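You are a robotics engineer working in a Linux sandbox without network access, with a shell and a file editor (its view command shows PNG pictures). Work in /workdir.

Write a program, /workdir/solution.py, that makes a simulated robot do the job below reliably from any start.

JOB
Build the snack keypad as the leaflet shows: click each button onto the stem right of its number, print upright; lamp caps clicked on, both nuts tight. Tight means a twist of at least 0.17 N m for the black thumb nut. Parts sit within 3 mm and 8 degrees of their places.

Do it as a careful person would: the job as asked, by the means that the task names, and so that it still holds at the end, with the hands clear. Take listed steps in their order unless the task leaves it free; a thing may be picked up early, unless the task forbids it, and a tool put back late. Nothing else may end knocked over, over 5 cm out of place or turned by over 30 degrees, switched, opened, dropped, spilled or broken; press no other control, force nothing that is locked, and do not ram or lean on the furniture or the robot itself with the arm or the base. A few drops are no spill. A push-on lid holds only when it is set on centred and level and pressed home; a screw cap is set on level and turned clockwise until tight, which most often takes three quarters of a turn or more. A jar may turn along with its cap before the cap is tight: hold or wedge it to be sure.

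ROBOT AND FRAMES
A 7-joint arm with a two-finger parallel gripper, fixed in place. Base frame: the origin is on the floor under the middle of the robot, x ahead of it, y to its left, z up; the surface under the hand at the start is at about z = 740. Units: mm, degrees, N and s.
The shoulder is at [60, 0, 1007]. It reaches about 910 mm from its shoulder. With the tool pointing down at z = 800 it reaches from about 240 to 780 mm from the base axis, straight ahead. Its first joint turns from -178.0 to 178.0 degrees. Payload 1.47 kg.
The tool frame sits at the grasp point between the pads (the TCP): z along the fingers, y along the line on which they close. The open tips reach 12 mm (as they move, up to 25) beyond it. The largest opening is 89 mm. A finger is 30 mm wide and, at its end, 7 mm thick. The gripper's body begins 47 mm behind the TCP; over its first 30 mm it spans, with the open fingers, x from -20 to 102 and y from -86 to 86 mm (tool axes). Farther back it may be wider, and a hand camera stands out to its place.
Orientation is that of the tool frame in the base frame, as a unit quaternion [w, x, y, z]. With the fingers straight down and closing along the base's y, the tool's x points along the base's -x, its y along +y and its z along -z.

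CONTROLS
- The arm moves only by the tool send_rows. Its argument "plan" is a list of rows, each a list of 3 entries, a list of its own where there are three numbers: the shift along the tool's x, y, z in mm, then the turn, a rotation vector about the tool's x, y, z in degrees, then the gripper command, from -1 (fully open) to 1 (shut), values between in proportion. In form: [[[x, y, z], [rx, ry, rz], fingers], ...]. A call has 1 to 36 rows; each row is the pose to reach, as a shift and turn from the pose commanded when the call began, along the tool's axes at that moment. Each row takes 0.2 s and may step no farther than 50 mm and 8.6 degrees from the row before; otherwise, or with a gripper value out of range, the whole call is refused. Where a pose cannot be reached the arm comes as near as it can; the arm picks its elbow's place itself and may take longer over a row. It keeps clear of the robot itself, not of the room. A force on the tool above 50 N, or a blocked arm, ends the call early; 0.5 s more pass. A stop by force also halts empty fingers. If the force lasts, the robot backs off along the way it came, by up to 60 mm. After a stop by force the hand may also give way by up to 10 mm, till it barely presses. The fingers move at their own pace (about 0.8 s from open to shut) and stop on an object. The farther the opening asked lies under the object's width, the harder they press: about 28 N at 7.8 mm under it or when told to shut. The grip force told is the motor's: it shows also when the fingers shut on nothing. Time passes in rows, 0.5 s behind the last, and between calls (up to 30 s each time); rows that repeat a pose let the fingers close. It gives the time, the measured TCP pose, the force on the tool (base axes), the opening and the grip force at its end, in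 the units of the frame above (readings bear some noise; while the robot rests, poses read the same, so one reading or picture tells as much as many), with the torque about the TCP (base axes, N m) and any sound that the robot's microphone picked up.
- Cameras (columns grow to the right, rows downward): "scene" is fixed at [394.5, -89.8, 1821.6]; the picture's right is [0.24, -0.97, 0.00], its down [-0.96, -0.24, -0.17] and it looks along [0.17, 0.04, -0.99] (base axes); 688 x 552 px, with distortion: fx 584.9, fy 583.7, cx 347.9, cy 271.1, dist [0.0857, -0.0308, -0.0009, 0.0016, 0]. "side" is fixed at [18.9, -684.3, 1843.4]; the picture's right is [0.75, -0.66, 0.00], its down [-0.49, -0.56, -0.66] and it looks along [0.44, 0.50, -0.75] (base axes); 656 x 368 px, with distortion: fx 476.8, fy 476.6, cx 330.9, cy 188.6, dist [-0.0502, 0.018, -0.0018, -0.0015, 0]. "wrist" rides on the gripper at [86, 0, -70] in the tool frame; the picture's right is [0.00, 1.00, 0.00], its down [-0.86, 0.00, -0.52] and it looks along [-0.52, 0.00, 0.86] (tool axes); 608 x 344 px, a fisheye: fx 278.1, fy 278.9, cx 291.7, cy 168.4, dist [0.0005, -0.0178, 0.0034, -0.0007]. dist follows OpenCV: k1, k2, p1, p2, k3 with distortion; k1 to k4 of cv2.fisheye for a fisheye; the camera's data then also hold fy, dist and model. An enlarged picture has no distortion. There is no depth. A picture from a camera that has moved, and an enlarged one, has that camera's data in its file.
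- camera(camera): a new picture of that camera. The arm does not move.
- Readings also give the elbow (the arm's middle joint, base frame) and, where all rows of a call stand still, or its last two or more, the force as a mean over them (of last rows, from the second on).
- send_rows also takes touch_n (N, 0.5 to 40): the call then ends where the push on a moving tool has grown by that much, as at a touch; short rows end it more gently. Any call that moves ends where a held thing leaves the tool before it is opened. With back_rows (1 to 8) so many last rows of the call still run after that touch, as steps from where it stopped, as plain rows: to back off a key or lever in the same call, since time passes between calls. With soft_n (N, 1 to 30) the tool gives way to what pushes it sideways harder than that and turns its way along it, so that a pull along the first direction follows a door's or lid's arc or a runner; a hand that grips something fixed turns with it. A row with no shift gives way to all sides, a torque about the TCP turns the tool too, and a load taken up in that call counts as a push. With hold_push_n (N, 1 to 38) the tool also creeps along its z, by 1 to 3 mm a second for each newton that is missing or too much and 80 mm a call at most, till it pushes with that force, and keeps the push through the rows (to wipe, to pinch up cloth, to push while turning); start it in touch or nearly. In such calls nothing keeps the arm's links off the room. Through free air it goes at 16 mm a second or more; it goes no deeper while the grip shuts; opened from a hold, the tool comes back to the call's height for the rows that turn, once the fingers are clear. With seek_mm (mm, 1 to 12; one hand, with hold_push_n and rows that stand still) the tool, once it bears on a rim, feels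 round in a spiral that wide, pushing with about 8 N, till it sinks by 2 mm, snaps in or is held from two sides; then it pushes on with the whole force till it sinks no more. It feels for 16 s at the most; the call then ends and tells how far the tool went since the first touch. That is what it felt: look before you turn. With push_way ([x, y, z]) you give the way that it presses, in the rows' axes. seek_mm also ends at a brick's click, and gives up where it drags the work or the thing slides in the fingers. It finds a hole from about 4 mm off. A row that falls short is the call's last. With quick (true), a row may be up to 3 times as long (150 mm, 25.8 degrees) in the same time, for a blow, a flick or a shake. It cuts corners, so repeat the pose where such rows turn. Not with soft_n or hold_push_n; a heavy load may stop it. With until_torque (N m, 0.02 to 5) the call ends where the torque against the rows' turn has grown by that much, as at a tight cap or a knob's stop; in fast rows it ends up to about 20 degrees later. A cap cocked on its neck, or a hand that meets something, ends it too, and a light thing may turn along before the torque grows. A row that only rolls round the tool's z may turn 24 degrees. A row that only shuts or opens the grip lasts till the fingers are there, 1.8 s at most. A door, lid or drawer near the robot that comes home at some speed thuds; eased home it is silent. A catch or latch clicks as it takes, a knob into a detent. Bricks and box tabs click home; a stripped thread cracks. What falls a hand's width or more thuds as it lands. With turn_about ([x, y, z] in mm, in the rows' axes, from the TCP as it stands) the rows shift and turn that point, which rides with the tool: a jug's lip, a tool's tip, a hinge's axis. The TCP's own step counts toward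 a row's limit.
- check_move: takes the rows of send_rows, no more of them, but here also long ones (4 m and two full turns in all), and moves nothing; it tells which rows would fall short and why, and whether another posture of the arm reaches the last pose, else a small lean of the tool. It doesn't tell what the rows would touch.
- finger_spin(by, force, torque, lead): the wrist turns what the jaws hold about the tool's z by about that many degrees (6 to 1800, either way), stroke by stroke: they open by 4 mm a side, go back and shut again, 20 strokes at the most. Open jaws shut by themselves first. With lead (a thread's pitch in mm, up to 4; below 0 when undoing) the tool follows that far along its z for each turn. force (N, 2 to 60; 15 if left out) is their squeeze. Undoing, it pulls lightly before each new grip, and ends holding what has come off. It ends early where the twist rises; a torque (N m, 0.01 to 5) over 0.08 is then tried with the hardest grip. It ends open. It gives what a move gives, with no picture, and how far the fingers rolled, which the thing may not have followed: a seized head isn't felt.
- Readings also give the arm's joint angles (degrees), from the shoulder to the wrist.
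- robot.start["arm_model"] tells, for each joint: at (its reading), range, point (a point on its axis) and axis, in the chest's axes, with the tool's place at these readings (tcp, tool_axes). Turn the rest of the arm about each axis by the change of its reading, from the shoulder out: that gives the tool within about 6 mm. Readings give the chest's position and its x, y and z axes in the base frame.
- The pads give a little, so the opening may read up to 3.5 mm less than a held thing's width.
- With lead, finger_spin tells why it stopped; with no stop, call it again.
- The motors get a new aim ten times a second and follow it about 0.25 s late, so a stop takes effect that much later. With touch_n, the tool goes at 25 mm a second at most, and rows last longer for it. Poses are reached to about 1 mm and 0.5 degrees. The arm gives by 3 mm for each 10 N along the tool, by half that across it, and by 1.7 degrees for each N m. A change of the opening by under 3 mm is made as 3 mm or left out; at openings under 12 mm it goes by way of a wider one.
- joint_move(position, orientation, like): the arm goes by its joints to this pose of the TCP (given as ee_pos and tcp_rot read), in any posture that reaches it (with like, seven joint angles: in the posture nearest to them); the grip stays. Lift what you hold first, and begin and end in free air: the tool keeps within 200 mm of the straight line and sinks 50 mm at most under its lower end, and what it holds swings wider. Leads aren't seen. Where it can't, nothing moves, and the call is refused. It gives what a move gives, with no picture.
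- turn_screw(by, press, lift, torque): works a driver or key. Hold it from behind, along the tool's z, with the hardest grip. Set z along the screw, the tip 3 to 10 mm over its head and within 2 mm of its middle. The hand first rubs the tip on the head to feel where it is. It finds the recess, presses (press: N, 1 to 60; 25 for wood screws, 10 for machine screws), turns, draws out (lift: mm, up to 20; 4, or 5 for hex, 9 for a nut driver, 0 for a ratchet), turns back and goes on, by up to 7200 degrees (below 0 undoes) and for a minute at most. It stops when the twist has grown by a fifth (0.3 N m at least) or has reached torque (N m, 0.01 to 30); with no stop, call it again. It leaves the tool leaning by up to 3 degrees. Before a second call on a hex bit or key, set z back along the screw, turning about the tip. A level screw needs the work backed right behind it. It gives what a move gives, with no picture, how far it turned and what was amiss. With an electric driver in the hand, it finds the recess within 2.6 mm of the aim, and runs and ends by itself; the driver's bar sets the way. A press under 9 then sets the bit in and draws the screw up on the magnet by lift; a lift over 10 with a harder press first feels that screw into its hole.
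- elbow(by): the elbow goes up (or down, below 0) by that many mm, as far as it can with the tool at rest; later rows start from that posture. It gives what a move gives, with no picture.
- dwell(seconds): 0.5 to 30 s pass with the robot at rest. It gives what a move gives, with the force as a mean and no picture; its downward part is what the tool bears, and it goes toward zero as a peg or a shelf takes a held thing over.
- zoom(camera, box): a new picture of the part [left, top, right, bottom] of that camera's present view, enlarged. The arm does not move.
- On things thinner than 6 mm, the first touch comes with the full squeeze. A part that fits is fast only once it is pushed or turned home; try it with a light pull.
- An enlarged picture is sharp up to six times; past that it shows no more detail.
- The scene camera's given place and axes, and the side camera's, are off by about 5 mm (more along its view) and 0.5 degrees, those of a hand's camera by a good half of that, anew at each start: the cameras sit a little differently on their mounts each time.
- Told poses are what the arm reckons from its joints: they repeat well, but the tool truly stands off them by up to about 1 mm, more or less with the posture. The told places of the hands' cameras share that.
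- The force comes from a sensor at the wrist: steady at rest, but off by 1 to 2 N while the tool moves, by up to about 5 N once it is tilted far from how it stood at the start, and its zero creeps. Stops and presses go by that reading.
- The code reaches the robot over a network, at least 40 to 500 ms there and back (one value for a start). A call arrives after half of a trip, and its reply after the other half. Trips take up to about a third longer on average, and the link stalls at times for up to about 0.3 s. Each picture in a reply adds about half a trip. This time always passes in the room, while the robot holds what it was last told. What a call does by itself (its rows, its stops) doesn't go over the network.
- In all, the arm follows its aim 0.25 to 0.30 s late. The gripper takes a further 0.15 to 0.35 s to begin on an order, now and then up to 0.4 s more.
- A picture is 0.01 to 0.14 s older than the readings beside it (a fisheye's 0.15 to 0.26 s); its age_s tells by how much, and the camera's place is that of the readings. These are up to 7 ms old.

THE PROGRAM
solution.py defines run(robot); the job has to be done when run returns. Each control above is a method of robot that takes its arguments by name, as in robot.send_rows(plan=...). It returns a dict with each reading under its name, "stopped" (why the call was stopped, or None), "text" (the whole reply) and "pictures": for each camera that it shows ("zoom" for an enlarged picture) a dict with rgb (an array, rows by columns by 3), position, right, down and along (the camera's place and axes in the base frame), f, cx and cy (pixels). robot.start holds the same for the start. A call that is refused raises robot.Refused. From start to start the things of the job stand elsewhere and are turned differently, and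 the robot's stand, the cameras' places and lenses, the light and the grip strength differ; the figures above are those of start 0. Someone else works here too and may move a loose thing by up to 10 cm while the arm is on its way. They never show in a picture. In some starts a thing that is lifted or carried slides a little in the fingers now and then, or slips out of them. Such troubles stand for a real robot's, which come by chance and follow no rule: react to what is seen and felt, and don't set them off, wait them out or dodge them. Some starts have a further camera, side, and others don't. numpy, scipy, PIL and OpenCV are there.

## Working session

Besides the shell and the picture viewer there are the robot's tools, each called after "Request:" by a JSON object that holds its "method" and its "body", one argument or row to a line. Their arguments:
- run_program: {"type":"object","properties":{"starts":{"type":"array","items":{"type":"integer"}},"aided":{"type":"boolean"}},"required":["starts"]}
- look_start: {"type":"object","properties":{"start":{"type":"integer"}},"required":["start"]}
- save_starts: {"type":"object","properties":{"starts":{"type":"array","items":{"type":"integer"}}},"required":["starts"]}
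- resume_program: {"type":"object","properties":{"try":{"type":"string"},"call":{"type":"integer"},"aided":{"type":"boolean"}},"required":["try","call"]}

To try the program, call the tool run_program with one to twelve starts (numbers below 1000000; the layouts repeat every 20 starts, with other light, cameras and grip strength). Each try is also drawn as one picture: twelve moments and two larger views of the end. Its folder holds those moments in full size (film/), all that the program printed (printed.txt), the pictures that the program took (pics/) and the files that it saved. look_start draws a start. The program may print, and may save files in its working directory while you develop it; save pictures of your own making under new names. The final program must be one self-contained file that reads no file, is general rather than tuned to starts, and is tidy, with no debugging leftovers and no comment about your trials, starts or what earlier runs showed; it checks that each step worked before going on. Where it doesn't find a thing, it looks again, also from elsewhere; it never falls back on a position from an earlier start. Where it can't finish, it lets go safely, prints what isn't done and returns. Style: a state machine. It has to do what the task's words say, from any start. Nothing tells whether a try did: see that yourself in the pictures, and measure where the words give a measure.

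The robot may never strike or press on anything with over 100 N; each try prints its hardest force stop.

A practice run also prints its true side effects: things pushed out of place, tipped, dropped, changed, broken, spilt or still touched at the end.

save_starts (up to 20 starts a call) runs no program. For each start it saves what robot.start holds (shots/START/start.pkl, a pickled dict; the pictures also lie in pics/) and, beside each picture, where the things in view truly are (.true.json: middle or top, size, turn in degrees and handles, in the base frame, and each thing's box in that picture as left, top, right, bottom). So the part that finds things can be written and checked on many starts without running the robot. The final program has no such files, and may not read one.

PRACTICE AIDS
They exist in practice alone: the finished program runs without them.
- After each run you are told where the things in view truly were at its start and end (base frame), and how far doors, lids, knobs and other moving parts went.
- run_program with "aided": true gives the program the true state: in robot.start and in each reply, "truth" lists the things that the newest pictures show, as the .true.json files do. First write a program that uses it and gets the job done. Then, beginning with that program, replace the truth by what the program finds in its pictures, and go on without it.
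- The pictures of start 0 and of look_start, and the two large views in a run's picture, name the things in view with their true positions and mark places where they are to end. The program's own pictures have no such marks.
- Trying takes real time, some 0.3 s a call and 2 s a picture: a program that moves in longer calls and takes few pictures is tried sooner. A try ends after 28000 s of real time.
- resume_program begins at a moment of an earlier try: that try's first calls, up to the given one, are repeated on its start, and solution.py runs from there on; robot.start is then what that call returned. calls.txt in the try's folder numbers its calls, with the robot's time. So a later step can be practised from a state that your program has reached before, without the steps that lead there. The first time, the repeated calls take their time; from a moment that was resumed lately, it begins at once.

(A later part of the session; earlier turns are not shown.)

```bash
cd /workdir && cat src/50_bench.py src/60_arm.py
```

```text
# ---------------------------------------------------------------- what is in the way

PAD_HALF = 15.0
TIP = 25.3  # how far the fingertips reach beyond the TCP when they hold a part


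def tip_reach(opening):
    return float(np.interp(opening, (22, 36, 64, 89), (TIP, 24.5, 20.5, 12)))


@functools.lru_cache
def hand_spheres(opening):
    """The hand as rows of x, y, z and radius in the tool's frame."""
    tip, inner = tip_reach(opening), opening / 2
    knuckles = [(0, y, z, 15) for y, z in np.linspace((inner + 8, tip - 42), (max(54, inner + 33), -38), 4)]
    half = np.array([
        *itertools.product(np.linspace(-PAD_HALF, PAD_HALF, 7), (inner, inner + 7), tip - np.r_[0, 6, 12, 20, 30], [0]),
        *itertools.product((-9, -3, 3, 9), [inner + 14], tip - np.r_[12, 20, 28], [0]),
        *knuckles,
        *itertools.product((-22, 0, 22), (12, 38), (-62, -88), [22]),
        *itertools.product((55, 84), [18], [-88], [20]),
        (104, 22, -88, 14), (98, 22, -74, 9), (-46, 18, -104, 24), (0, 0, -135, 52), (0, 0, -190, 55), (0, 0, -250, 62)])
    return np.vstack([half, half * [1, -1, 1, 1]])


def spheres_at(pose, spheres):
    return np.column_stack([pose.place(spheres[:, :3]), spheres[:, 3]])


def prism(middle, top, half=(0, 0), radius=0.0, yaw=0.0):
    """An upright solid with a rounded rectangle for its outline."""
    return [middle[0], middle[1], top, half[0], half[1], radius, np.radians(yaw)]


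def gap(spheres, prisms):
    """The least distance between spheres and prisms; below 0 where they overlap."""
    if not len(prisms):
        return np.inf
    x, y, top, half_x, half_y, radius, yaw = np.array(prisms).T
    dx, dy, above = spheres[:, :1] - x, spheres[:, 1:2] - y, spheres[:, 2:3] - top
    u, v = abs(dx * np.cos(yaw) + dy * np.sin(yaw)) - half_x, abs(dy * np.cos(yaw) - dx * np.sin(yaw)) - half_y
    aside = np.hypot(np.maximum(u, 0), np.maximum(v, 0)) + np.minimum(np.maximum(u, v), 0) - radius
    apart = np.where((aside > 0) & (above > 0), np.hypot(aside, above), np.maximum(aside, above))
    return float(np.min(apart - spheres[:, 3:]))


class Space:
    """The floors and things round the hand, and the leaflet that leans back behind the mat."""

    def __init__(self, floors, things, leaflet_foot):
        self.floors, self.things, self.leaflet_foot = np.array(floors), np.array(things), leaflet_foot

    def room(self, spheres, over_floor=1.0):
        """How far spheres stay from all things; below 0 if they come too near a floor."""
        if gap(spheres, self.floors) < over_floor:
            return -1.0
        leaflet = self.leaflet_foot.local(spheres[:, :3]) @ unit(np.array([-1, 0, 0.36])) - spheres[:, 3]
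        return min(gap(spheres, self.things), leaflet.min())

    def hand_room(self, pose, *openings):
        return min(self.room(spheres_at(pose, hand_spheres(round(opening)))) for opening in openings)


@dataclass(eq=False)
class Part:
    """A loose part. Its kind and a button's label are known once it was seen from close by."""
    colour: str
    pose: Pose
    kind: Kind = None
    label: str = None

    def outline(self):
        if self.kind is None:
            return prism(self.pose.at, self.pose.at[2] + 14, radius=16)
        steep, radius = abs(self.pose.axis[2]), self.kind.radius
        half = self.kind.half * np.hypot(*self.pose.axis[:2]), radius * (1 - steep)
        return prism(self.pose.at, self.pose.at[2] + self.kind.height(self.pose.axis), half, radius * steep,
                     bearing(self.pose.axis))

    def could_be(self, name):
        return self.colour == COLOURS[name] and self.kind in (None, KINDS[name]) and self.label in (None, name)


class Bench:
    """What is known of the places of all things."""

    def __init__(self, board, mat, mat_half):
        self.board, self.mat, self.mat_half = board, mat, mat_half
        self.plate = None
        self.parts, self.fitted, self.clutter, self.rails, self.false_spots = [], [], [], [], []

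    def height(self, over_board):
        return self.board.at[2] + over_board

    def seat(self, name):
        """The pose of a part once it is fitted."""
        if name == "plate":
            return self.board @ Pose(UP * PLATE_TOP)
        foot = (*STUDS[name], PLATE_TOP) if name in STUDS else (*SEATS[name], SEATED_FOOT)
        return self.board @ Pose(foot + UP * KINDS[name].half)

    def floors(self):
        panels = [prism(p.at, p.at[2], PLATE_HALF, yaw=p.yaw) for p in (self.board, self.plate) if p]
        return [prism(self.mat.at, self.height(TABLE_TOP), radius=1e4),
                prism(self.mat.at, self.height(MAT_TOP), self.mat_half, 1.0, self.mat.yaw), *panels]

    def floors_near(self, point, within=0.0):
        """The heights of the floors under a point or that close beside it, lowest first."""
        return sorted(floor[2] for floor in self.floors() if gap(np.array([[*point[:2], 0, 0]]), [floor]) < within)

    def space(self, without=None, seat=None):
        """What is in the hand's way, but for the part that it handles and the seat that it is for."""
        def on_board(x, y, top, half=(0, 0), radius=0.0):
            return prism(self.board.place((x, y, 0)), self.height(top), half, radius, self.board.yaw)

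        things = [part.outline() for part in self.parts if part is not without] + self.clutter + self.rails
        for side in (-1, 1):
            things += [on_board(side * 73, 0, WALL_TOP, (2, 115)), on_board(0, side * 113, WALL_TOP, (75, 2))]
        for name, (x, y) in {**SEATS, **STUDS}.items():
            if name in self.fitted:
                things.append(Part(COLOURS[name], self.seat(name), KINDS[name]).outline())
            elif name != seat:
                things.append(on_board(x, y, STUD_TOP if name in STUDS else STEM_TOP, radius=6))
        if self.plate and seat != "plate":
            handle = self.plate.place((*HANDLE, HANDLE_TOP))
            things.append(prism(handle, handle[2], HANDLE_HALF, yaw=self.plate.yaw))
        return Space(self.floors(), things, self.mat @ Pose(EX * (self.mat_half[0] + 10)))

    def free_spots(self, part):
        """Level places well away from all other things, nearest to the part and the board first."""
        space = self.space(without=part)
        grid = sheet(self.mat @ Pose(EX * -70), self.mat_half[0] + 20, self.mat_half[1] - 60, 20).reshape(-1, 3)
        spots = [np.array([*point[:2], self.floors_near(point)[-1]]) for point in grid
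                 if self.floors_near(point, 45) == self.floors_near(point, -45)
                 and gap(np.array([[*point[:2], 0, 0]]), space.things) > 55]
        return sorted((spot for spot in spots if spot[2] < self.height(MAT_TOP + 1)),
                      key=lambda spot: np.linalg.norm(spot - part.pose.at) + np.linalg.norm(spot - self.board.at))

    def over_panel(self, chart):
        """Which cells of a map show the board or the plate."""
        over = np.zeros(chart.covered.shape, bool)
        for panel in filter(None, (self.board, self.plate)):
            for z in (panel.at[2] + WALL_TOP, self.height(MAT_TOP)):
                over |= np.all(abs(panel.local(chart.views[0].at_height(chart.points, z))[..., :2])
                               < np.add(PLATE_HALF, 2), axis=-1)
        return over

    def on_table(self, points):
        x, y, _ = np.moveaxis(self.mat.local(points), -1, 0)
        return (x < self.mat_half[0] + 5) & (x > -self.mat_half[0] - 235) & (abs(y + 25) < self.mat_half[1] + 85)

    def note(self, chart, lost_colour=None):
        """Brings the loose parts up to date with a map; the panels are searched only for a lost colour."""
        def middle(point):
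            return chart.views[0].at_height(point, self.floors_near(point)[-1] + 10)

        def beside(point, others, distance):
            return any(np.linalg.norm((point - other)[:2]) < distance for other in others)

        table = self.on_table(chart.points)
        spots = chart.spots(table & ~self.over_panel(chart), set(COLOURS.values()))
        if lost_colour:
            spots += chart.spots(table & self.over_panel(chart), [lost_colour])
        taken = [self.seat(name).at for name in self.fitted] + self.false_spots
        spots = [(colour, middle(point)) for colour, point in spots if not beside(middle(point), taken, 12)
                 and gap(np.array([[*point[:2], 0, 0]]), self.clutter) > 0]
        for part in list(self.parts):
            same = [s for s in spots if s[0] == part.colour and beside(s[1], [part.pose.at], 9 if part.kind else 16)]
            spots = [s for s in spots if not any(s is other for other in same)]
            if same and part.kind is None:
                part.pose = Pose(same[0][1])
            elif not same and chart.shows_around(part.pose.at) and part.pose.at[2] < self.height(0):
                self.parts.remove(part)
        known = [part.pose.at for part in self.parts]
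        self.parts += [Part(colour, Pose(point)) for colour, point in spots if not beside(point, known, 17)]

    def confirm(self, part):
        """Keeps a part that was seen from close by, in place of whatever a map made of it."""
        self.parts = [other for other in self.parts if np.linalg.norm(other.pose.at - part.pose.at) > 15] + [part]

    def note_large_things(self, chart):
        """Finds the plate, while it is loose, and anything else that is big, in a map of the whole table."""
        if "plate" not in self.fitted:
            height = self.height(RAIL_TOP + PLATE_THICK)
            self.plate = chart.panel("white", PLATE, height, self.on_table(chart.points)) or self.plate
        near_mat = np.all(abs(self.mat.local(chart.points)[..., :2]) < self.mat_half + [0, 250], axis=-1)
        boxes = [chart.rectangle(cells, self.height(MAT_TOP))
                 for cells in chart.clutter(near_mat & ~self.over_panel(chart))]
        self.clutter = [prism(pose.at, self.height(TABLE_TOP + 70), half, 5, pose.yaw) for pose, half in boxes]

    def note_mat_edge(self, views):
        edges = Shape(block((*-self.mat_half, TABLE_TOP - MAT_TOP), (*self.mat_half, 0), spacing=1.5))
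        self.mat, _ = fit_shape(views, edges, self.mat, (3, 3, 0.01, 0.01, 0.01, 0.01), reaches=(2, 1, 0.5))


# ---------------------------------------------------------------- the arm

class Setback(Exception):
    """A step did not work; the text says what was seen or felt."""


def pose_of(reading):
    w, x, y, z = reading["tcp_rot"]
    return Pose(np.array(reading["ee_pos"], float), Rotation.from_quat([x, y, z, w]).as_matrix())


class Kinematics:
    """The arm's joints, to choose postures with the elbow up and the wrist untwisted."""

    def __init__(self, start):
        model = start["arm_model"]
        chest = Pose(np.array(start["chest position"]), np.array(start["chest axes"]).T)
        self.zero = np.array(model["at"])
        self.axes = unit(np.array(model["axis"]) @ chest.rot.T)
        self.points = chest.place(model["point"])
        self.tool = chest @ Pose(np.array(model["tcp"]), np.array(model["tool_axes"]).T)
        self.low, self.high = (np.array(model["range"]) + [10, -10]).T
        self.low[[1, 3]], self.high[3] = (-45, 45), 162
        self.shoulder = self.points[1]

    def forward(self, joints):
        """The tool's pose, its shift and turn for each degree of each joint, and the joints' places."""
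        link, axes, points = Pose(np.zeros(3)), [], []
        for axis, point, angle in zip(self.axes, self.points, joints - self.zero):
            axes.append(link.rot @ axis)
            points.append(link.place(point))
            rot = turn(axis * angle)
            link = link @ Pose(point - rot @ point, rot)
        tool = link @ self.tool
        return tool, np.hstack([np.radians(np.cross(axes, tool.at - points)), axes]).T, points

    def links(self, joints):
        """The arm from the shoulder to the wrist as spheres."""
        points = self.forward(joints)[2]
        middles = np.vstack([np.linspace(points[1], points[3], 6), np.linspace(points[3], points[5], 7)])
        return np.column_stack([middles, np.linspace(85, 60, len(middles))])

    def azimuth(self, point):
        return bearing(point - self.shoulder)

    def posture(self, goal):
        """Joint angles that reach a pose well inside their limits, or None."""
        wrist = goal.at - goal.axis * 250
        azimuth = self.azimuth(wrist)
        outward = np.degrees(np.arcsin(goal.axis @ level(azimuth)))
        roll = wrap(azimuth - bearing(np.cross(UP, goal.rot[:, 1])))
        joints = np.array([azimuth, 30, 0, 95, 0, 55 - outward, np.clip(roll, -160, 160)])
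        scale = np.array([1, 1, 1, 5, 5, 5])
        for _ in range(30):
            tool, slopes, _ = self.forward(joints)
            miss = np.r_[goal.at - tool.at, turn_vector(goal.rot @ tool.rot.T)] * scale
            slopes = slopes * scale[:, None]
            bounded = np.clip(joints, self.low + 1, self.high - 1)
            wanted = np.where([0, 0, 1, 0, 1, 0, 0], 0, bounded)
            urge = np.where(bounded != joints, 1, [0, 0, 3e-4, 0, 3e-4, 0, 0])
            step = np.linalg.solve(slopes.T @ slopes + np.diag(urge + 1e-4),
                                   slopes.T @ miss + urge * (wanted - joints))
            joints = joints + step / max(1, abs(step).max() / 25)
            if abs(step).max() < 0.2:
                break
        inside = np.all((joints > self.low) & (joints < self.high)) and abs(joints[[2, 4]]).max() < 70
        return joints if inside and np.linalg.norm(miss) < 1.5 else None


class Arm:
    """Moves the hand and takes pictures. Poses are in the frame that the wrist camera tells."""

    CAMERA_AT = np.array([86.0, 0.0, -70.3])
    WIDEST = 88.8

    def __init__(self, robot):
        self.robot, self.reading = robot, robot.start
        self.joints = Kinematics(robot.start)
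        self.opening = self.WIDEST
        self.offset = np.zeros(3)
        self.mount_error = Pose(np.zeros(3))
        self.casts = {"wrist": np.zeros(2), "scene": np.zeros(2)}
        self.load = np.zeros((0, 4))
        self.clicked = False
        self.lens = self.full_picture("wrist")
        self.mount = Pose(self.CAMERA_AT, pose_of(robot.start).rot.T @ View(self.lens).camera.rot)

    @property
    def pose(self):
        return pose_of(self.reading).shifted(self.offset)

    @property
    def width(self):
        return self.reading["grip_width"]

    @property
    def angles(self):
        return np.array(self.reading["joint angles"])

    def body(self):
        """The hand and what it holds as spheres in the tool's frame."""
        return np.vstack([hand_spheres(round(self.width)), self.load])

    def full_picture(self, camera):
        return self.robot.start["pictures"].get(camera) or self.robot.camera(camera=camera)["pictures"][camera]

    def send(self, poses, **options):
        """Runs rows to the given poses; gives why they were stopped, or None."""
        start, fingers = self.pose, float(np.clip(1 - 2 * self.opening / self.WIDEST, -1, 1))
        plan = [[start.local(p.at).tolist(), turn_vector(start.rot.T @ p.rot).tolist(), fingers] for p in poses]
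        self.reading = self.robot.send_rows(plan=plan, **options)
        self.clicked |= any(sound in str(self.reading.get("heard")) for sound in ("snap", "click"))
        return self.reading["stopped"]

    def line(self, goal, step=30.0, rest=1, **options):
        """Moves straight to a pose."""
        start = self.pose
        shift, spin = goal.at - start.at, turn_vector(goal.rot @ start.rot.T)
        count = 1 + int(max(min(np.linalg.norm(shift) / step, 30), np.linalg.norm(spin) / 7))
        path = [Pose(start.at + shift * s, turn(spin * s) @ start.rot) for s in np.arange(1, count + 1) / count]
        return self.send(path + path[-1:] * rest, **options)

    def move(self, goal, **options):
        """Moves straight to a pose through free air."""
        if self.line(goal, **options):
            raise Setback(f"a move was stopped: {self.reading['stopped']}")

    def stay(self, rows, **options):
        return self.send([self.pose] * rows, **options)

    def press(self, force, rows=8):
        """Pushes straight down with a force and gives way sideways."""
        self.stay(rows, hold_push_n=force, soft_n=1 + force / 16, push_way=(-UP @ self.pose.rot).tolist())

    def ease_off(self):
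        """Takes the push off what the hand bears on."""
        if self.reading["contact_force"][2] > 6:
            self.press(2, rows=5)

    def spin(self, by, torque):
        """Turns a nut with the fingers, and tells whether the twist has reached the torque."""
        self.reading = self.robot.finger_spin(by=by, force=20, torque=torque, lead=float(np.sign(by)))
        self.opening = self.width
        return "torque asked" in (self.reading["stopped"] or "")

    def lift(self, by, **options):
        self.move(self.pose.shifted(UP * by), **options)

    def grip(self, opening):
        self.opening = opening
        self.stay(3)

    def swing(self, goal, joints):
        """Moves by the joints to a pose, in a given posture; by rows on the same way if that is refused."""
        x, y, z, w = Rotation.from_matrix(goal.rot).as_quat()
        try:
            self.reading = self.robot.joint_move(position=(goal.at - self.offset).tolist(),
                                                 orientation=[w, x, y, z], like=joints.tolist())
        except self.robot.Refused:
            count = 2 + int(abs(joints - self.angles).max() / 3.5)
            path = [self.joints.forward(angles)[0] for angles in np.linspace(self.angles, joints, count)[1:]]
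            path += [goal] * 3
            for first in range(0, len(path), 20):
                if self.send(path[first:first + 20]):
                    break
        if self.reading["stopped"]:
            raise Setback(f"a move was stopped: {self.reading['stopped']}")

    def look(self, point, half):
        """An enlarged wrist picture that shows so many mm to each side of a point."""
        local = (self.pose @ self.mount @ self.mount_error).local(point)
        off_axis = np.arctan2(np.hypot(*local[:2]), local[2])
        pixel = unit(local[:2]) * off_axis * self.lens["f"] + [self.lens["cx"], self.lens["cy"]]
        radius = np.arctan(half / np.linalg.norm(local)) * self.lens["f"]
        size = np.array(self.lens["rgb"].shape[1::-1])
        radius = min(radius, size.min() / 2)
        pixel = np.clip(pixel, radius, size - radius)
        reply = self.robot.zoom(camera="wrist", box=np.r_[pixel - radius, pixel + radius].tolist())
        view = View(reply["pictures"]["zoom"], self.casts["wrist"])
        self.offset = view.camera.at - pose_of(self.reading).place(self.CAMERA_AT)
        view.camera = view.camera @ self.mount_error
        view.hide(spheres_at(self.pose, self.body()))
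        return view

    def overview(self):
        """The four quarters of the scene camera's picture, enlarged."""
        height, width = self.full_picture("scene")["rgb"].shape[:2]
        views = []
        for x, y in itertools.product((0, 0.47), repeat=2):
            reply = self.robot.zoom(camera="scene", box=[x * width, y * height, (x + 0.53) * width, (y + 0.53) * height])
            views.append(View(reply["pictures"]["zoom"], self.casts["scene"]))
            views[-1].hide(np.vstack([spheres_at(self.pose, self.body()), self.joints.links(self.angles)]))
        return views
```

```bash
cd /workdir && cat src/65_plan.py src/40_calib.py src/30_view.py
```

```text
# ---------------------------------------------------------------- planning

HOVER = 45.0
PICK_SLACK, RELEASE_SLACK = 9.0, 5.0
LEAST_ROOM = 1.3


def hand_over(middle, heading, tilt, along, low):
    """The pose with the lowest finger corner at a height and a point so far along the pads' width."""
    rot = hand(heading, tilt)
    corner = rot @ [-PAD_HALF * np.sign(tilt), 0, TIP]
    depth = (middle[2] - along * rot[2, 0] + corner[2] - low) / rot[2, 2]
    return Pose(middle - rot @ [along, 0, depth], rot)


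def bite(kind, held):
    """How many mm of a held part's straight side lie well between the pads."""
    x, _, z = held.place(np.outer(np.arange(-kind.half, kind.straight), UP)).T
    return float(np.sum(ramp(np.minimum(PAD_HALF - abs(x), TIP - z), 1, 4)))


def grip_width(kind, held):
    return 2 * (kind.half if abs(held.axis[1]) > 0.7 else kind.radius)


def setting_tilt(kind, held, least):
    """The tilt at which a held part is best set down, whether it then stands, and the merit of that.

    least is how far the fingers must then be over the floor.
    """
    tilts = np.arange(-24, 63, 2)
    ups = np.column_stack([np.sin(np.radians(tilts)), 0 * tilts, -np.cos(np.radians(tilts))])
    steep = np.clip(ups @ held.axis, -1, 1)
    lean = np.degrees(np.arccos(steep))
    corners = ups @ (np.array([[-PAD_HALF, 0, TIP], [PAD_HALF, 0, TIP]]) - held.at).T
    clear = kind.half * abs(steep) + kind.radius * np.sqrt(1 - steep ** 2) + corners.min(axis=1)
    merit = np.select([clear < least, lean < 25, abs(lean - 90) < 25], [-np.inf, 20 - lean / 7, -abs(lean - 90) / 7],
                      -np.inf) - 2 * np.maximum(2.4 - clear, 0)
    best = np.argmax(merit - abs(tilts) / 50)
    return tilts[best], lean[best] < 25, merit[best]


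@dataclass
class Move:
    """Where the hand takes a part and where it lets go of it: on its seat, or on a free spot."""
    pick: Pose
    release: Pose
    fits: bool


class Planner:
    def __init__(self, arm, bench):
        self.arm, self.joints, self.bench = arm, arm.joints, bench

    def reaches(self, pose, space, rises=(0, HOVER)):
        for rise in rises:
            joints = self.joints.posture(pose.shifted(UP * rise))
            if joints is None or space.room(self.joints.links(joints), 10) < 10:
                return False
        return True

    def twist(self, pose):
        """How far the wrist is turned from its middle."""
        return abs(wrap(pose.yaw - self.joints.azimuth(pose.at)))

    def fitting(self, part, name):
        """The best move that takes a standing part to its seat, or None. The hand tilts to reach a far seat."""
        if part.pose.lean > 1:
            return None
        kind, width = part.kind, 2 * part.kind.radius

        def rated(poses, space, opening):
            rooms = [space.hand_room(pose, width, opening) for pose in poses]
            return [(min(room, 4) - self.twist(pose) / 150 if room > LEAST_ROOM and self.reaches(pose, space)
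                     else -np.inf, pose) for room, pose in zip(rooms, poses)]

        moves, seat = [], self.bench.seat(name)
        outward, tilt = self.joints.azimuth(seat.at), 0
        while kind is not NUT and tilt < 20 and self.joints.posture(
                hand_over(seat.at + level(outward) * 6, outward, tilt, 0, seat.at[2] + HOVER)) is None:
            tilt += 10
        for lift in kind.lifts:
            holds = [hand_over(np.zeros(3), heading, tilt, -0.4 * tilt, lift - kind.half)
                     for heading in range(0, 360, 6)]
            picks = rated([part.pose @ hold for hold in holds], self.bench.space(part), width + PICK_SLACK)
            releases = rated([seat @ hold for hold in holds], self.bench.space(part, name), width + RELEASE_SLACK)
            pairs = zip(picks, releases) if kind is BUTTON else itertools.product(picks, releases)
            moves += [(a + b - lift, Move(pick, release, True)) for (a, pick), (b, release) in pairs]
        merit, move = max(moves, key=lambda m: m[0])
        return move if merit > -np.inf else None

    def grasps(self, part):
        """Hand poses that would close on a part, by its sides or, where it lies, by its ends."""
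        middle, steep = part.pose.at, abs(part.pose.axis[2])
        bottom = middle[2] - part.kind.height(part.pose.axis)
        if steep > 0.97:
            ways = range(0, 360, 15), (0, -8, 14, 24, 34, 44), (0, -5, -10), bottom + np.r_[4, 8]
        else:
            headings = bearing(part.pose.axis) + np.arange(0, 360, 180 if steep > 0.15 else 90)
            ways = (headings, (-26, -14, -8, 0, 14, 26, 34, 44), (-11, -10, -8, -5, 0, 5, 10),
                    bottom + np.r_[1.3, 3, 5, 7, 9.5, 12])
        return [hand_over(middle, *way) for way in itertools.product(*ways)]

    def restaging(self, part):
        """The best move that brings a part to a free spot, standing if that can be done; or None."""
        space, kind, options = self.bench.space(part), part.kind, []
        for pick in self.grasps(part):
            held = pick.inverse() @ part.pose
            hold, width = bite(kind, held), grip_width(kind, held)
            _, stands, merit = setting_tilt(kind, held, 1.15)
            if hold > 3.5 and merit > -np.inf and (stands or part.pose.lean > 1):
                room = space.hand_room(pick, width, width + PICK_SLACK)
                if room > LEAST_ROOM:
                    options.append((merit + min(room, 4) + min(hold, 9) / 2 + pick.lean / 40
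                                    - self.twist(pick) / 150, pick, held))
        for _, pick, held in sorted(options, key=lambda o: -o[0]):
            release = self.reaches(pick, space) and self.setting_down(part, held)
            if release:
                return Move(pick, release, False)
        return None

    def setting_down(self, part, held):
        """The pose at which the hand can leave a held part on a free spot, or None."""
        space, width = self.bench.space(part), grip_width(part.kind, held)
        tilt, stands, _ = setting_tilt(part.kind, held, -4)
        for spot in self.bench.free_spots(part)[:60]:
            azimuth = self.joints.azimuth(spot)
            if not self.reaches(hand_over(spot, azimuth, 0, 0, spot[2]), space):
                continue
            for side in (70, -70, 100, -100, 35, -35) if tilt > 45 else (0, 45, -45, 90, -90, 135, -135):
                rot = hand(azimuth + side, tilt)
                axis = rot @ held.axis
                release = Pose(spot + UP * part.kind.height(axis) - rot @ held.at, rot)
                lowest = spheres_at(release, hand_spheres(round(width)))[:, 2].min()
                release = release.shifted(UP * max(spot[2] + 1.1 - lowest, 0))
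                if ((stands or abs(wrap(bearing(axis) - azimuth)) < 110)
                        and space.hand_room(release, width, width + PICK_SLACK) > 12 and self.reaches(release, space)):
                    return release
        return None

    def viewpoint(self, target, sight, distance):
        """A pose from which the wrist camera sees a target, as nearly along a line of sight as can be."""
        space, options = self.bench.space(), []
        for heading, tilt in itertools.product(range(0, 360, 15), range(-20, 61, 10)):
            rot = hand(heading, tilt)
            x, y, z = sight @ rot
            pitch, yaw = np.clip(np.arctan2(-x, z), 0.2, 0.42), np.clip(np.arcsin(y), -0.35, 0.35)
            ray = rot @ [-np.sin(pitch) * np.cos(yaw), np.sin(yaw), np.cos(pitch) * np.cos(yaw)]
            pose = Pose(target - ray * distance - rot @ Arm.CAMERA_AT, rot)
            options.append((angle_between(ray, sight) + 12 * abs(yaw) + abs(tilt - 15) / 10 + self.twist(pose) / 25
                            + abs(wrap(heading - self.arm.pose.yaw)) / 30, pose))
        for _, pose in sorted(options, key=lambda o: o[0]):
            if space.room(spheres_at(pose, self.arm.body()), 25) > 20 and self.reaches(pose, space, [0]):
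                return pose
        raise Setback("the wrist camera cannot be brought over the place")

    def raised(self, pose, rise):
        """A pose higher up and, for a great rise, drawn in toward the robot."""
        out = (pose.at - self.joints.shoulder) * [1, 1, 0]
        inward = np.clip(rise - 60, 0, max(0, np.linalg.norm(out) - 380))
        return pose.shifted(UP * rise - unit(out) * inward)

    def swing_is_clear(self, start, end):
        space, body = self.bench.space(), self.arm.body()
        return all(space.room(np.vstack([spheres_at(self.joints.forward(joints)[0], body),
                                         self.joints.links(joints)]), 30) > 18
                   for joints in np.linspace(start, end, 16))

    def travel(self, goal):
        """Takes the hand up, across and down to a pose, clear of everything."""
        for leave, rises in ((0, (0, 30)), (30, (0, 30, 60)), (40, (30, 60, 120)), (120, (60, 120, 200))):
            if leave:
                self.arm.move(self.raised(self.arm.pose, leave))
            for rise in rises:
                over = self.raised(goal, rise)
                joints = self.joints.posture(over)
                if joints is not None and self.swing_is_clear(self.arm.angles, joints):
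                    self.arm.swing(over, joints)
                    if rise:
                        self.arm.move(goal, rest=3)
                    return
        raise Setback("there is no clear way for the hand")


# ---------------------------------------------------------------- finding the board

def calibrate(views, board):
    """Finds the board and the error of the wrist camera's mount from views of the bare board."""
    marks = np.array([(x, y, BASE_TOP) for x, y in SEATS.values()])
    sightings = []
    for view in views:
        seen, _ = slide_shape(view, BOARD, board, 17)
        seen, score = fit_shape([view], BOARD, seen, (3, 3, 5, 1, 1, 2))
        sightings.append((view.camera, view.camera.local(seen.place(marks))))

    def unpack(x):
        return Pose(x[:3], turn(x[3:6])), Pose(board.at + x[6:9], turn(UP * x[9]) @ board.rot)

    def misses(x):
        fix, pose = unpack(x)
        gaps = [np.cross(unit(seen), (camera @ fix).local(pose.place(marks))) for camera, seen in sightings]
        return np.r_[np.ravel(gaps), x[:3] / 10, x[3:6], x[8] * 2]

    result = least_squares(misses, np.zeros(10), loss="soft_l1", f_scale=0.5)
    return *unpack(result.x), float(np.sqrt(np.mean(result.fun[:-7] ** 2) * 3))


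# ---------------------------------------------------------------- pictures

def ramp(value, low, high):
    return np.clip((value - low) / (high - low), 0, 1)


def tones_of(rgb):
    """Log brightness, red against blue, and green against both."""
    r, g, b = np.moveaxis(np.log(rgb.astype(np.float32) + 5), -1, 0)
    return np.dstack([(r + 2 * g + b) / 4, r - b, g - (r + b) / 2])


def colour_share(tones, colour):
    """How much each pixel looks like a colour of the kit, from 0 to 1, in balanced tones."""
    light, warm, green = np.moveaxis(tones, -1, 0)
    plain = ramp(abs(green), 0.25, 0.12)
    if colour == "red":
        return ramp(green, -0.08, -0.3) * ramp(warm, 0.1, 0.4)
    if colour == "green":
        return ramp(green, 0.13, 0.35) * ramp(warm, 0.9, 0.6)
    if colour == "yellow":
        return ramp(green, 0.15, 0.35) * ramp(warm, 0.6, 1.0)
    if colour == "blue":
        return ramp(warm, -0.45, -0.75)
    grey = ramp(warm, -0.22, -0.08) * ramp(warm, 0.52, 0.36)
    if colour == "white":
        return plain * grey * ramp(light, -0.4, -0.15)
    return plain * ramp(light - 0.35 * grey, -0.55, -0.85) * ramp(warm, -0.75, -0.55)


class View:
    """An enlarged picture, which is that of a pinhole camera."""

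    def __init__(self, picture, cast=(0, 0)):
        self.camera = Pose(np.array(picture["position"], float),
                           np.column_stack([picture["right"], picture["down"], picture["along"]]))
        self.focal, self.middle = picture["f"], np.array([picture["cx"], picture["cy"]])
        self.rgb = picture["rgb"]
        self.tones = tones_of(cv2.GaussianBlur(self.rgb.astype(np.float32), (0, 0), 0.8))
        self.exposure = float(np.percentile(self.tones[::4, ::4, 0], 60))
        self.tones -= np.float32([self.exposure, *cast])
        self.hidden = np.zeros(self.rgb.shape[:2], np.uint8)

    def hide(self, spheres):
        """Marks what the robot's own body covers."""
        for *middle, radius in spheres:
            if self.camera.local(middle)[2] > radius + 30:
                size = (radius + 4) / self.pixel_size(middle)
                cv2.circle(self.hidden, np.round(self.project(middle)).astype(int), int(size), 1, -1)

    def project(self, points):
        local = self.camera.local(points)
        return local[..., :2] / np.maximum(local[..., 2:], 1) * self.focal + self.middle

    def shows(self, points, margin=0):
        pixels = self.project(points)
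        return np.all((pixels >= margin) & (pixels <= np.array(self.rgb.shape[1::-1]) - 1 - margin), axis=-1)

    def sample(self, points, image=None):
        """The tones (or another image of this view) at a two-dimensional array of points."""
        pixels = self.project(points).astype(np.float32)
        return cv2.remap(self.tones if image is None else image, pixels[..., 0], pixels[..., 1],
                         cv2.INTER_LINEAR, borderMode=cv2.BORDER_REPLICATE)

    def pixel_size(self, point):
        return self.camera.local(point)[2] / self.focal

    def at_height(self, points, z):
        """Where the lines of sight through points pass a height."""
        sight = points - self.camera.at
        return self.camera.at + sight * (z - self.camera.at[2]) / sight[..., 2:]


def sheet(pose, half_x, half_y, step):
    """A grid of points in the x-y plane of a pose; rows run along its x, columns along its y."""
    x, y = np.meshgrid(*[np.arange(-round(h / step), round(h / step) + 1) * step for h in (half_x, half_y)],
                       indexing="ij")
    return pose.place(np.dstack([x, y, np.zeros_like(x)]))


def contrast(view, points, step, outline, colour):
    """The change of tone over a step to both sides of each point; a colour's end counts most."""
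    inner, outer = view.sample(points - step), view.sample(points + step)
    change = np.linalg.norm((outer - inner) * np.float32([1, 1, 1.5]), axis=-1)
    if colour is None:
        return change
    ends = np.maximum(colour_share(inner, colour) - colour_share(outer, colour), 0)
    return np.minimum(change, 0.3) + 0.6 * ends * outline


def slide_shape(view, shape, guess, reach, colour=None, ways=(EX, EY), step=1.0):
    """Tries a shape on a grid of shifts and gives the pose whose edges fit best, and how well."""
    points, across, outline = shape.edges_seen(guess, view.camera.at)
    keep = np.flatnonzero(outline | (colour is None))
    keep = keep[::1 + len(keep) // 400]
    grid = np.arange(-reach, reach + step / 2, step)
    shifts = np.array(list(itertools.product(grid, grid))) @ np.array(ways)
    tried = points[keep] + shifts[:, None]
    marks = np.minimum(contrast(view, tried, across[keep] * step, outline[keep], colour), 0.8)
    marks = np.mean(marks * view.shows(tried), axis=1)
    return guess.shifted(shifts[marks.argmax()]), float(marks.max())


def find_edges(view, points, across, outline, reach, colour):
    """How far across each point the picture's edge lies, and how clear it is from 0 to 1."""
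    offsets = np.linspace(-2.5, 2.5, 21) * reach
    step = across[:, None] * max(reach / 4, 1.2 * view.pixel_size(points.mean(axis=0)))
    strength = contrast(view, points[:, None] + across[:, None] * offsets[:, None], step,
                        outline[:, None], colour if reach > 0.3 else None)
    weight = strength ** 3 * np.exp(-0.5 * (offsets / reach) ** 2) + 1e-9
    peak = weight.max(axis=1) ** (1 / 3)
    return weight @ offsets / weight.sum(axis=1), peak ** 2 / (peak ** 2 + 0.12 ** 2)


def fit_shape(views, shape, guess, spread, colour=None, reaches=(1.5, 1, 0.6, 0.4, 0.25, 0.2)):
    """Moves a shape until its edges lie on those of the pictures; gives the pose and a score to 1.

    spread is how far the guess may be off: three shifts and three turns in the base's axes.
    """
    pose, moved = guess, np.zeros(6)
    prior = np.diag(1 / np.square(np.r_[spread[:3], np.radians(spread[3:])]))
    score = 0.0
    for reach in np.repeat(reaches, 2):
        normal, pull, marks = prior.copy(), -prior @ moved, []
        for view in views:
            points, across, outline = shape.edges_seen(pose, view.camera.at)
            free = view.shows(points, 2)
            if free.sum() < 8:
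                continue
            points, across, outline = points[free], across[free], outline[free]
            offset, clear = find_edges(view, points, across, outline, reach, colour)
            blur = max(reach, view.pixel_size(pose.at))
            weight = clear / (1 + (offset / blur) ** 2) / (3 * blur) ** 2
            slopes = np.hstack([across, np.cross(points - pose.at, across)])
            normal += slopes.T @ (slopes * weight[:, None])
            pull += slopes.T @ (weight * offset)
            marks.append(np.mean(clear * np.exp(-(offset / blur) ** 2)))
        step = np.linalg.solve(normal, pull)
        moved += step
        pose = Pose(pose.at + step[:3], turn(np.degrees(step[3:])) @ pose.rot)
        score = float(np.mean(marks)) if marks else 0.0
    return pose, score
```

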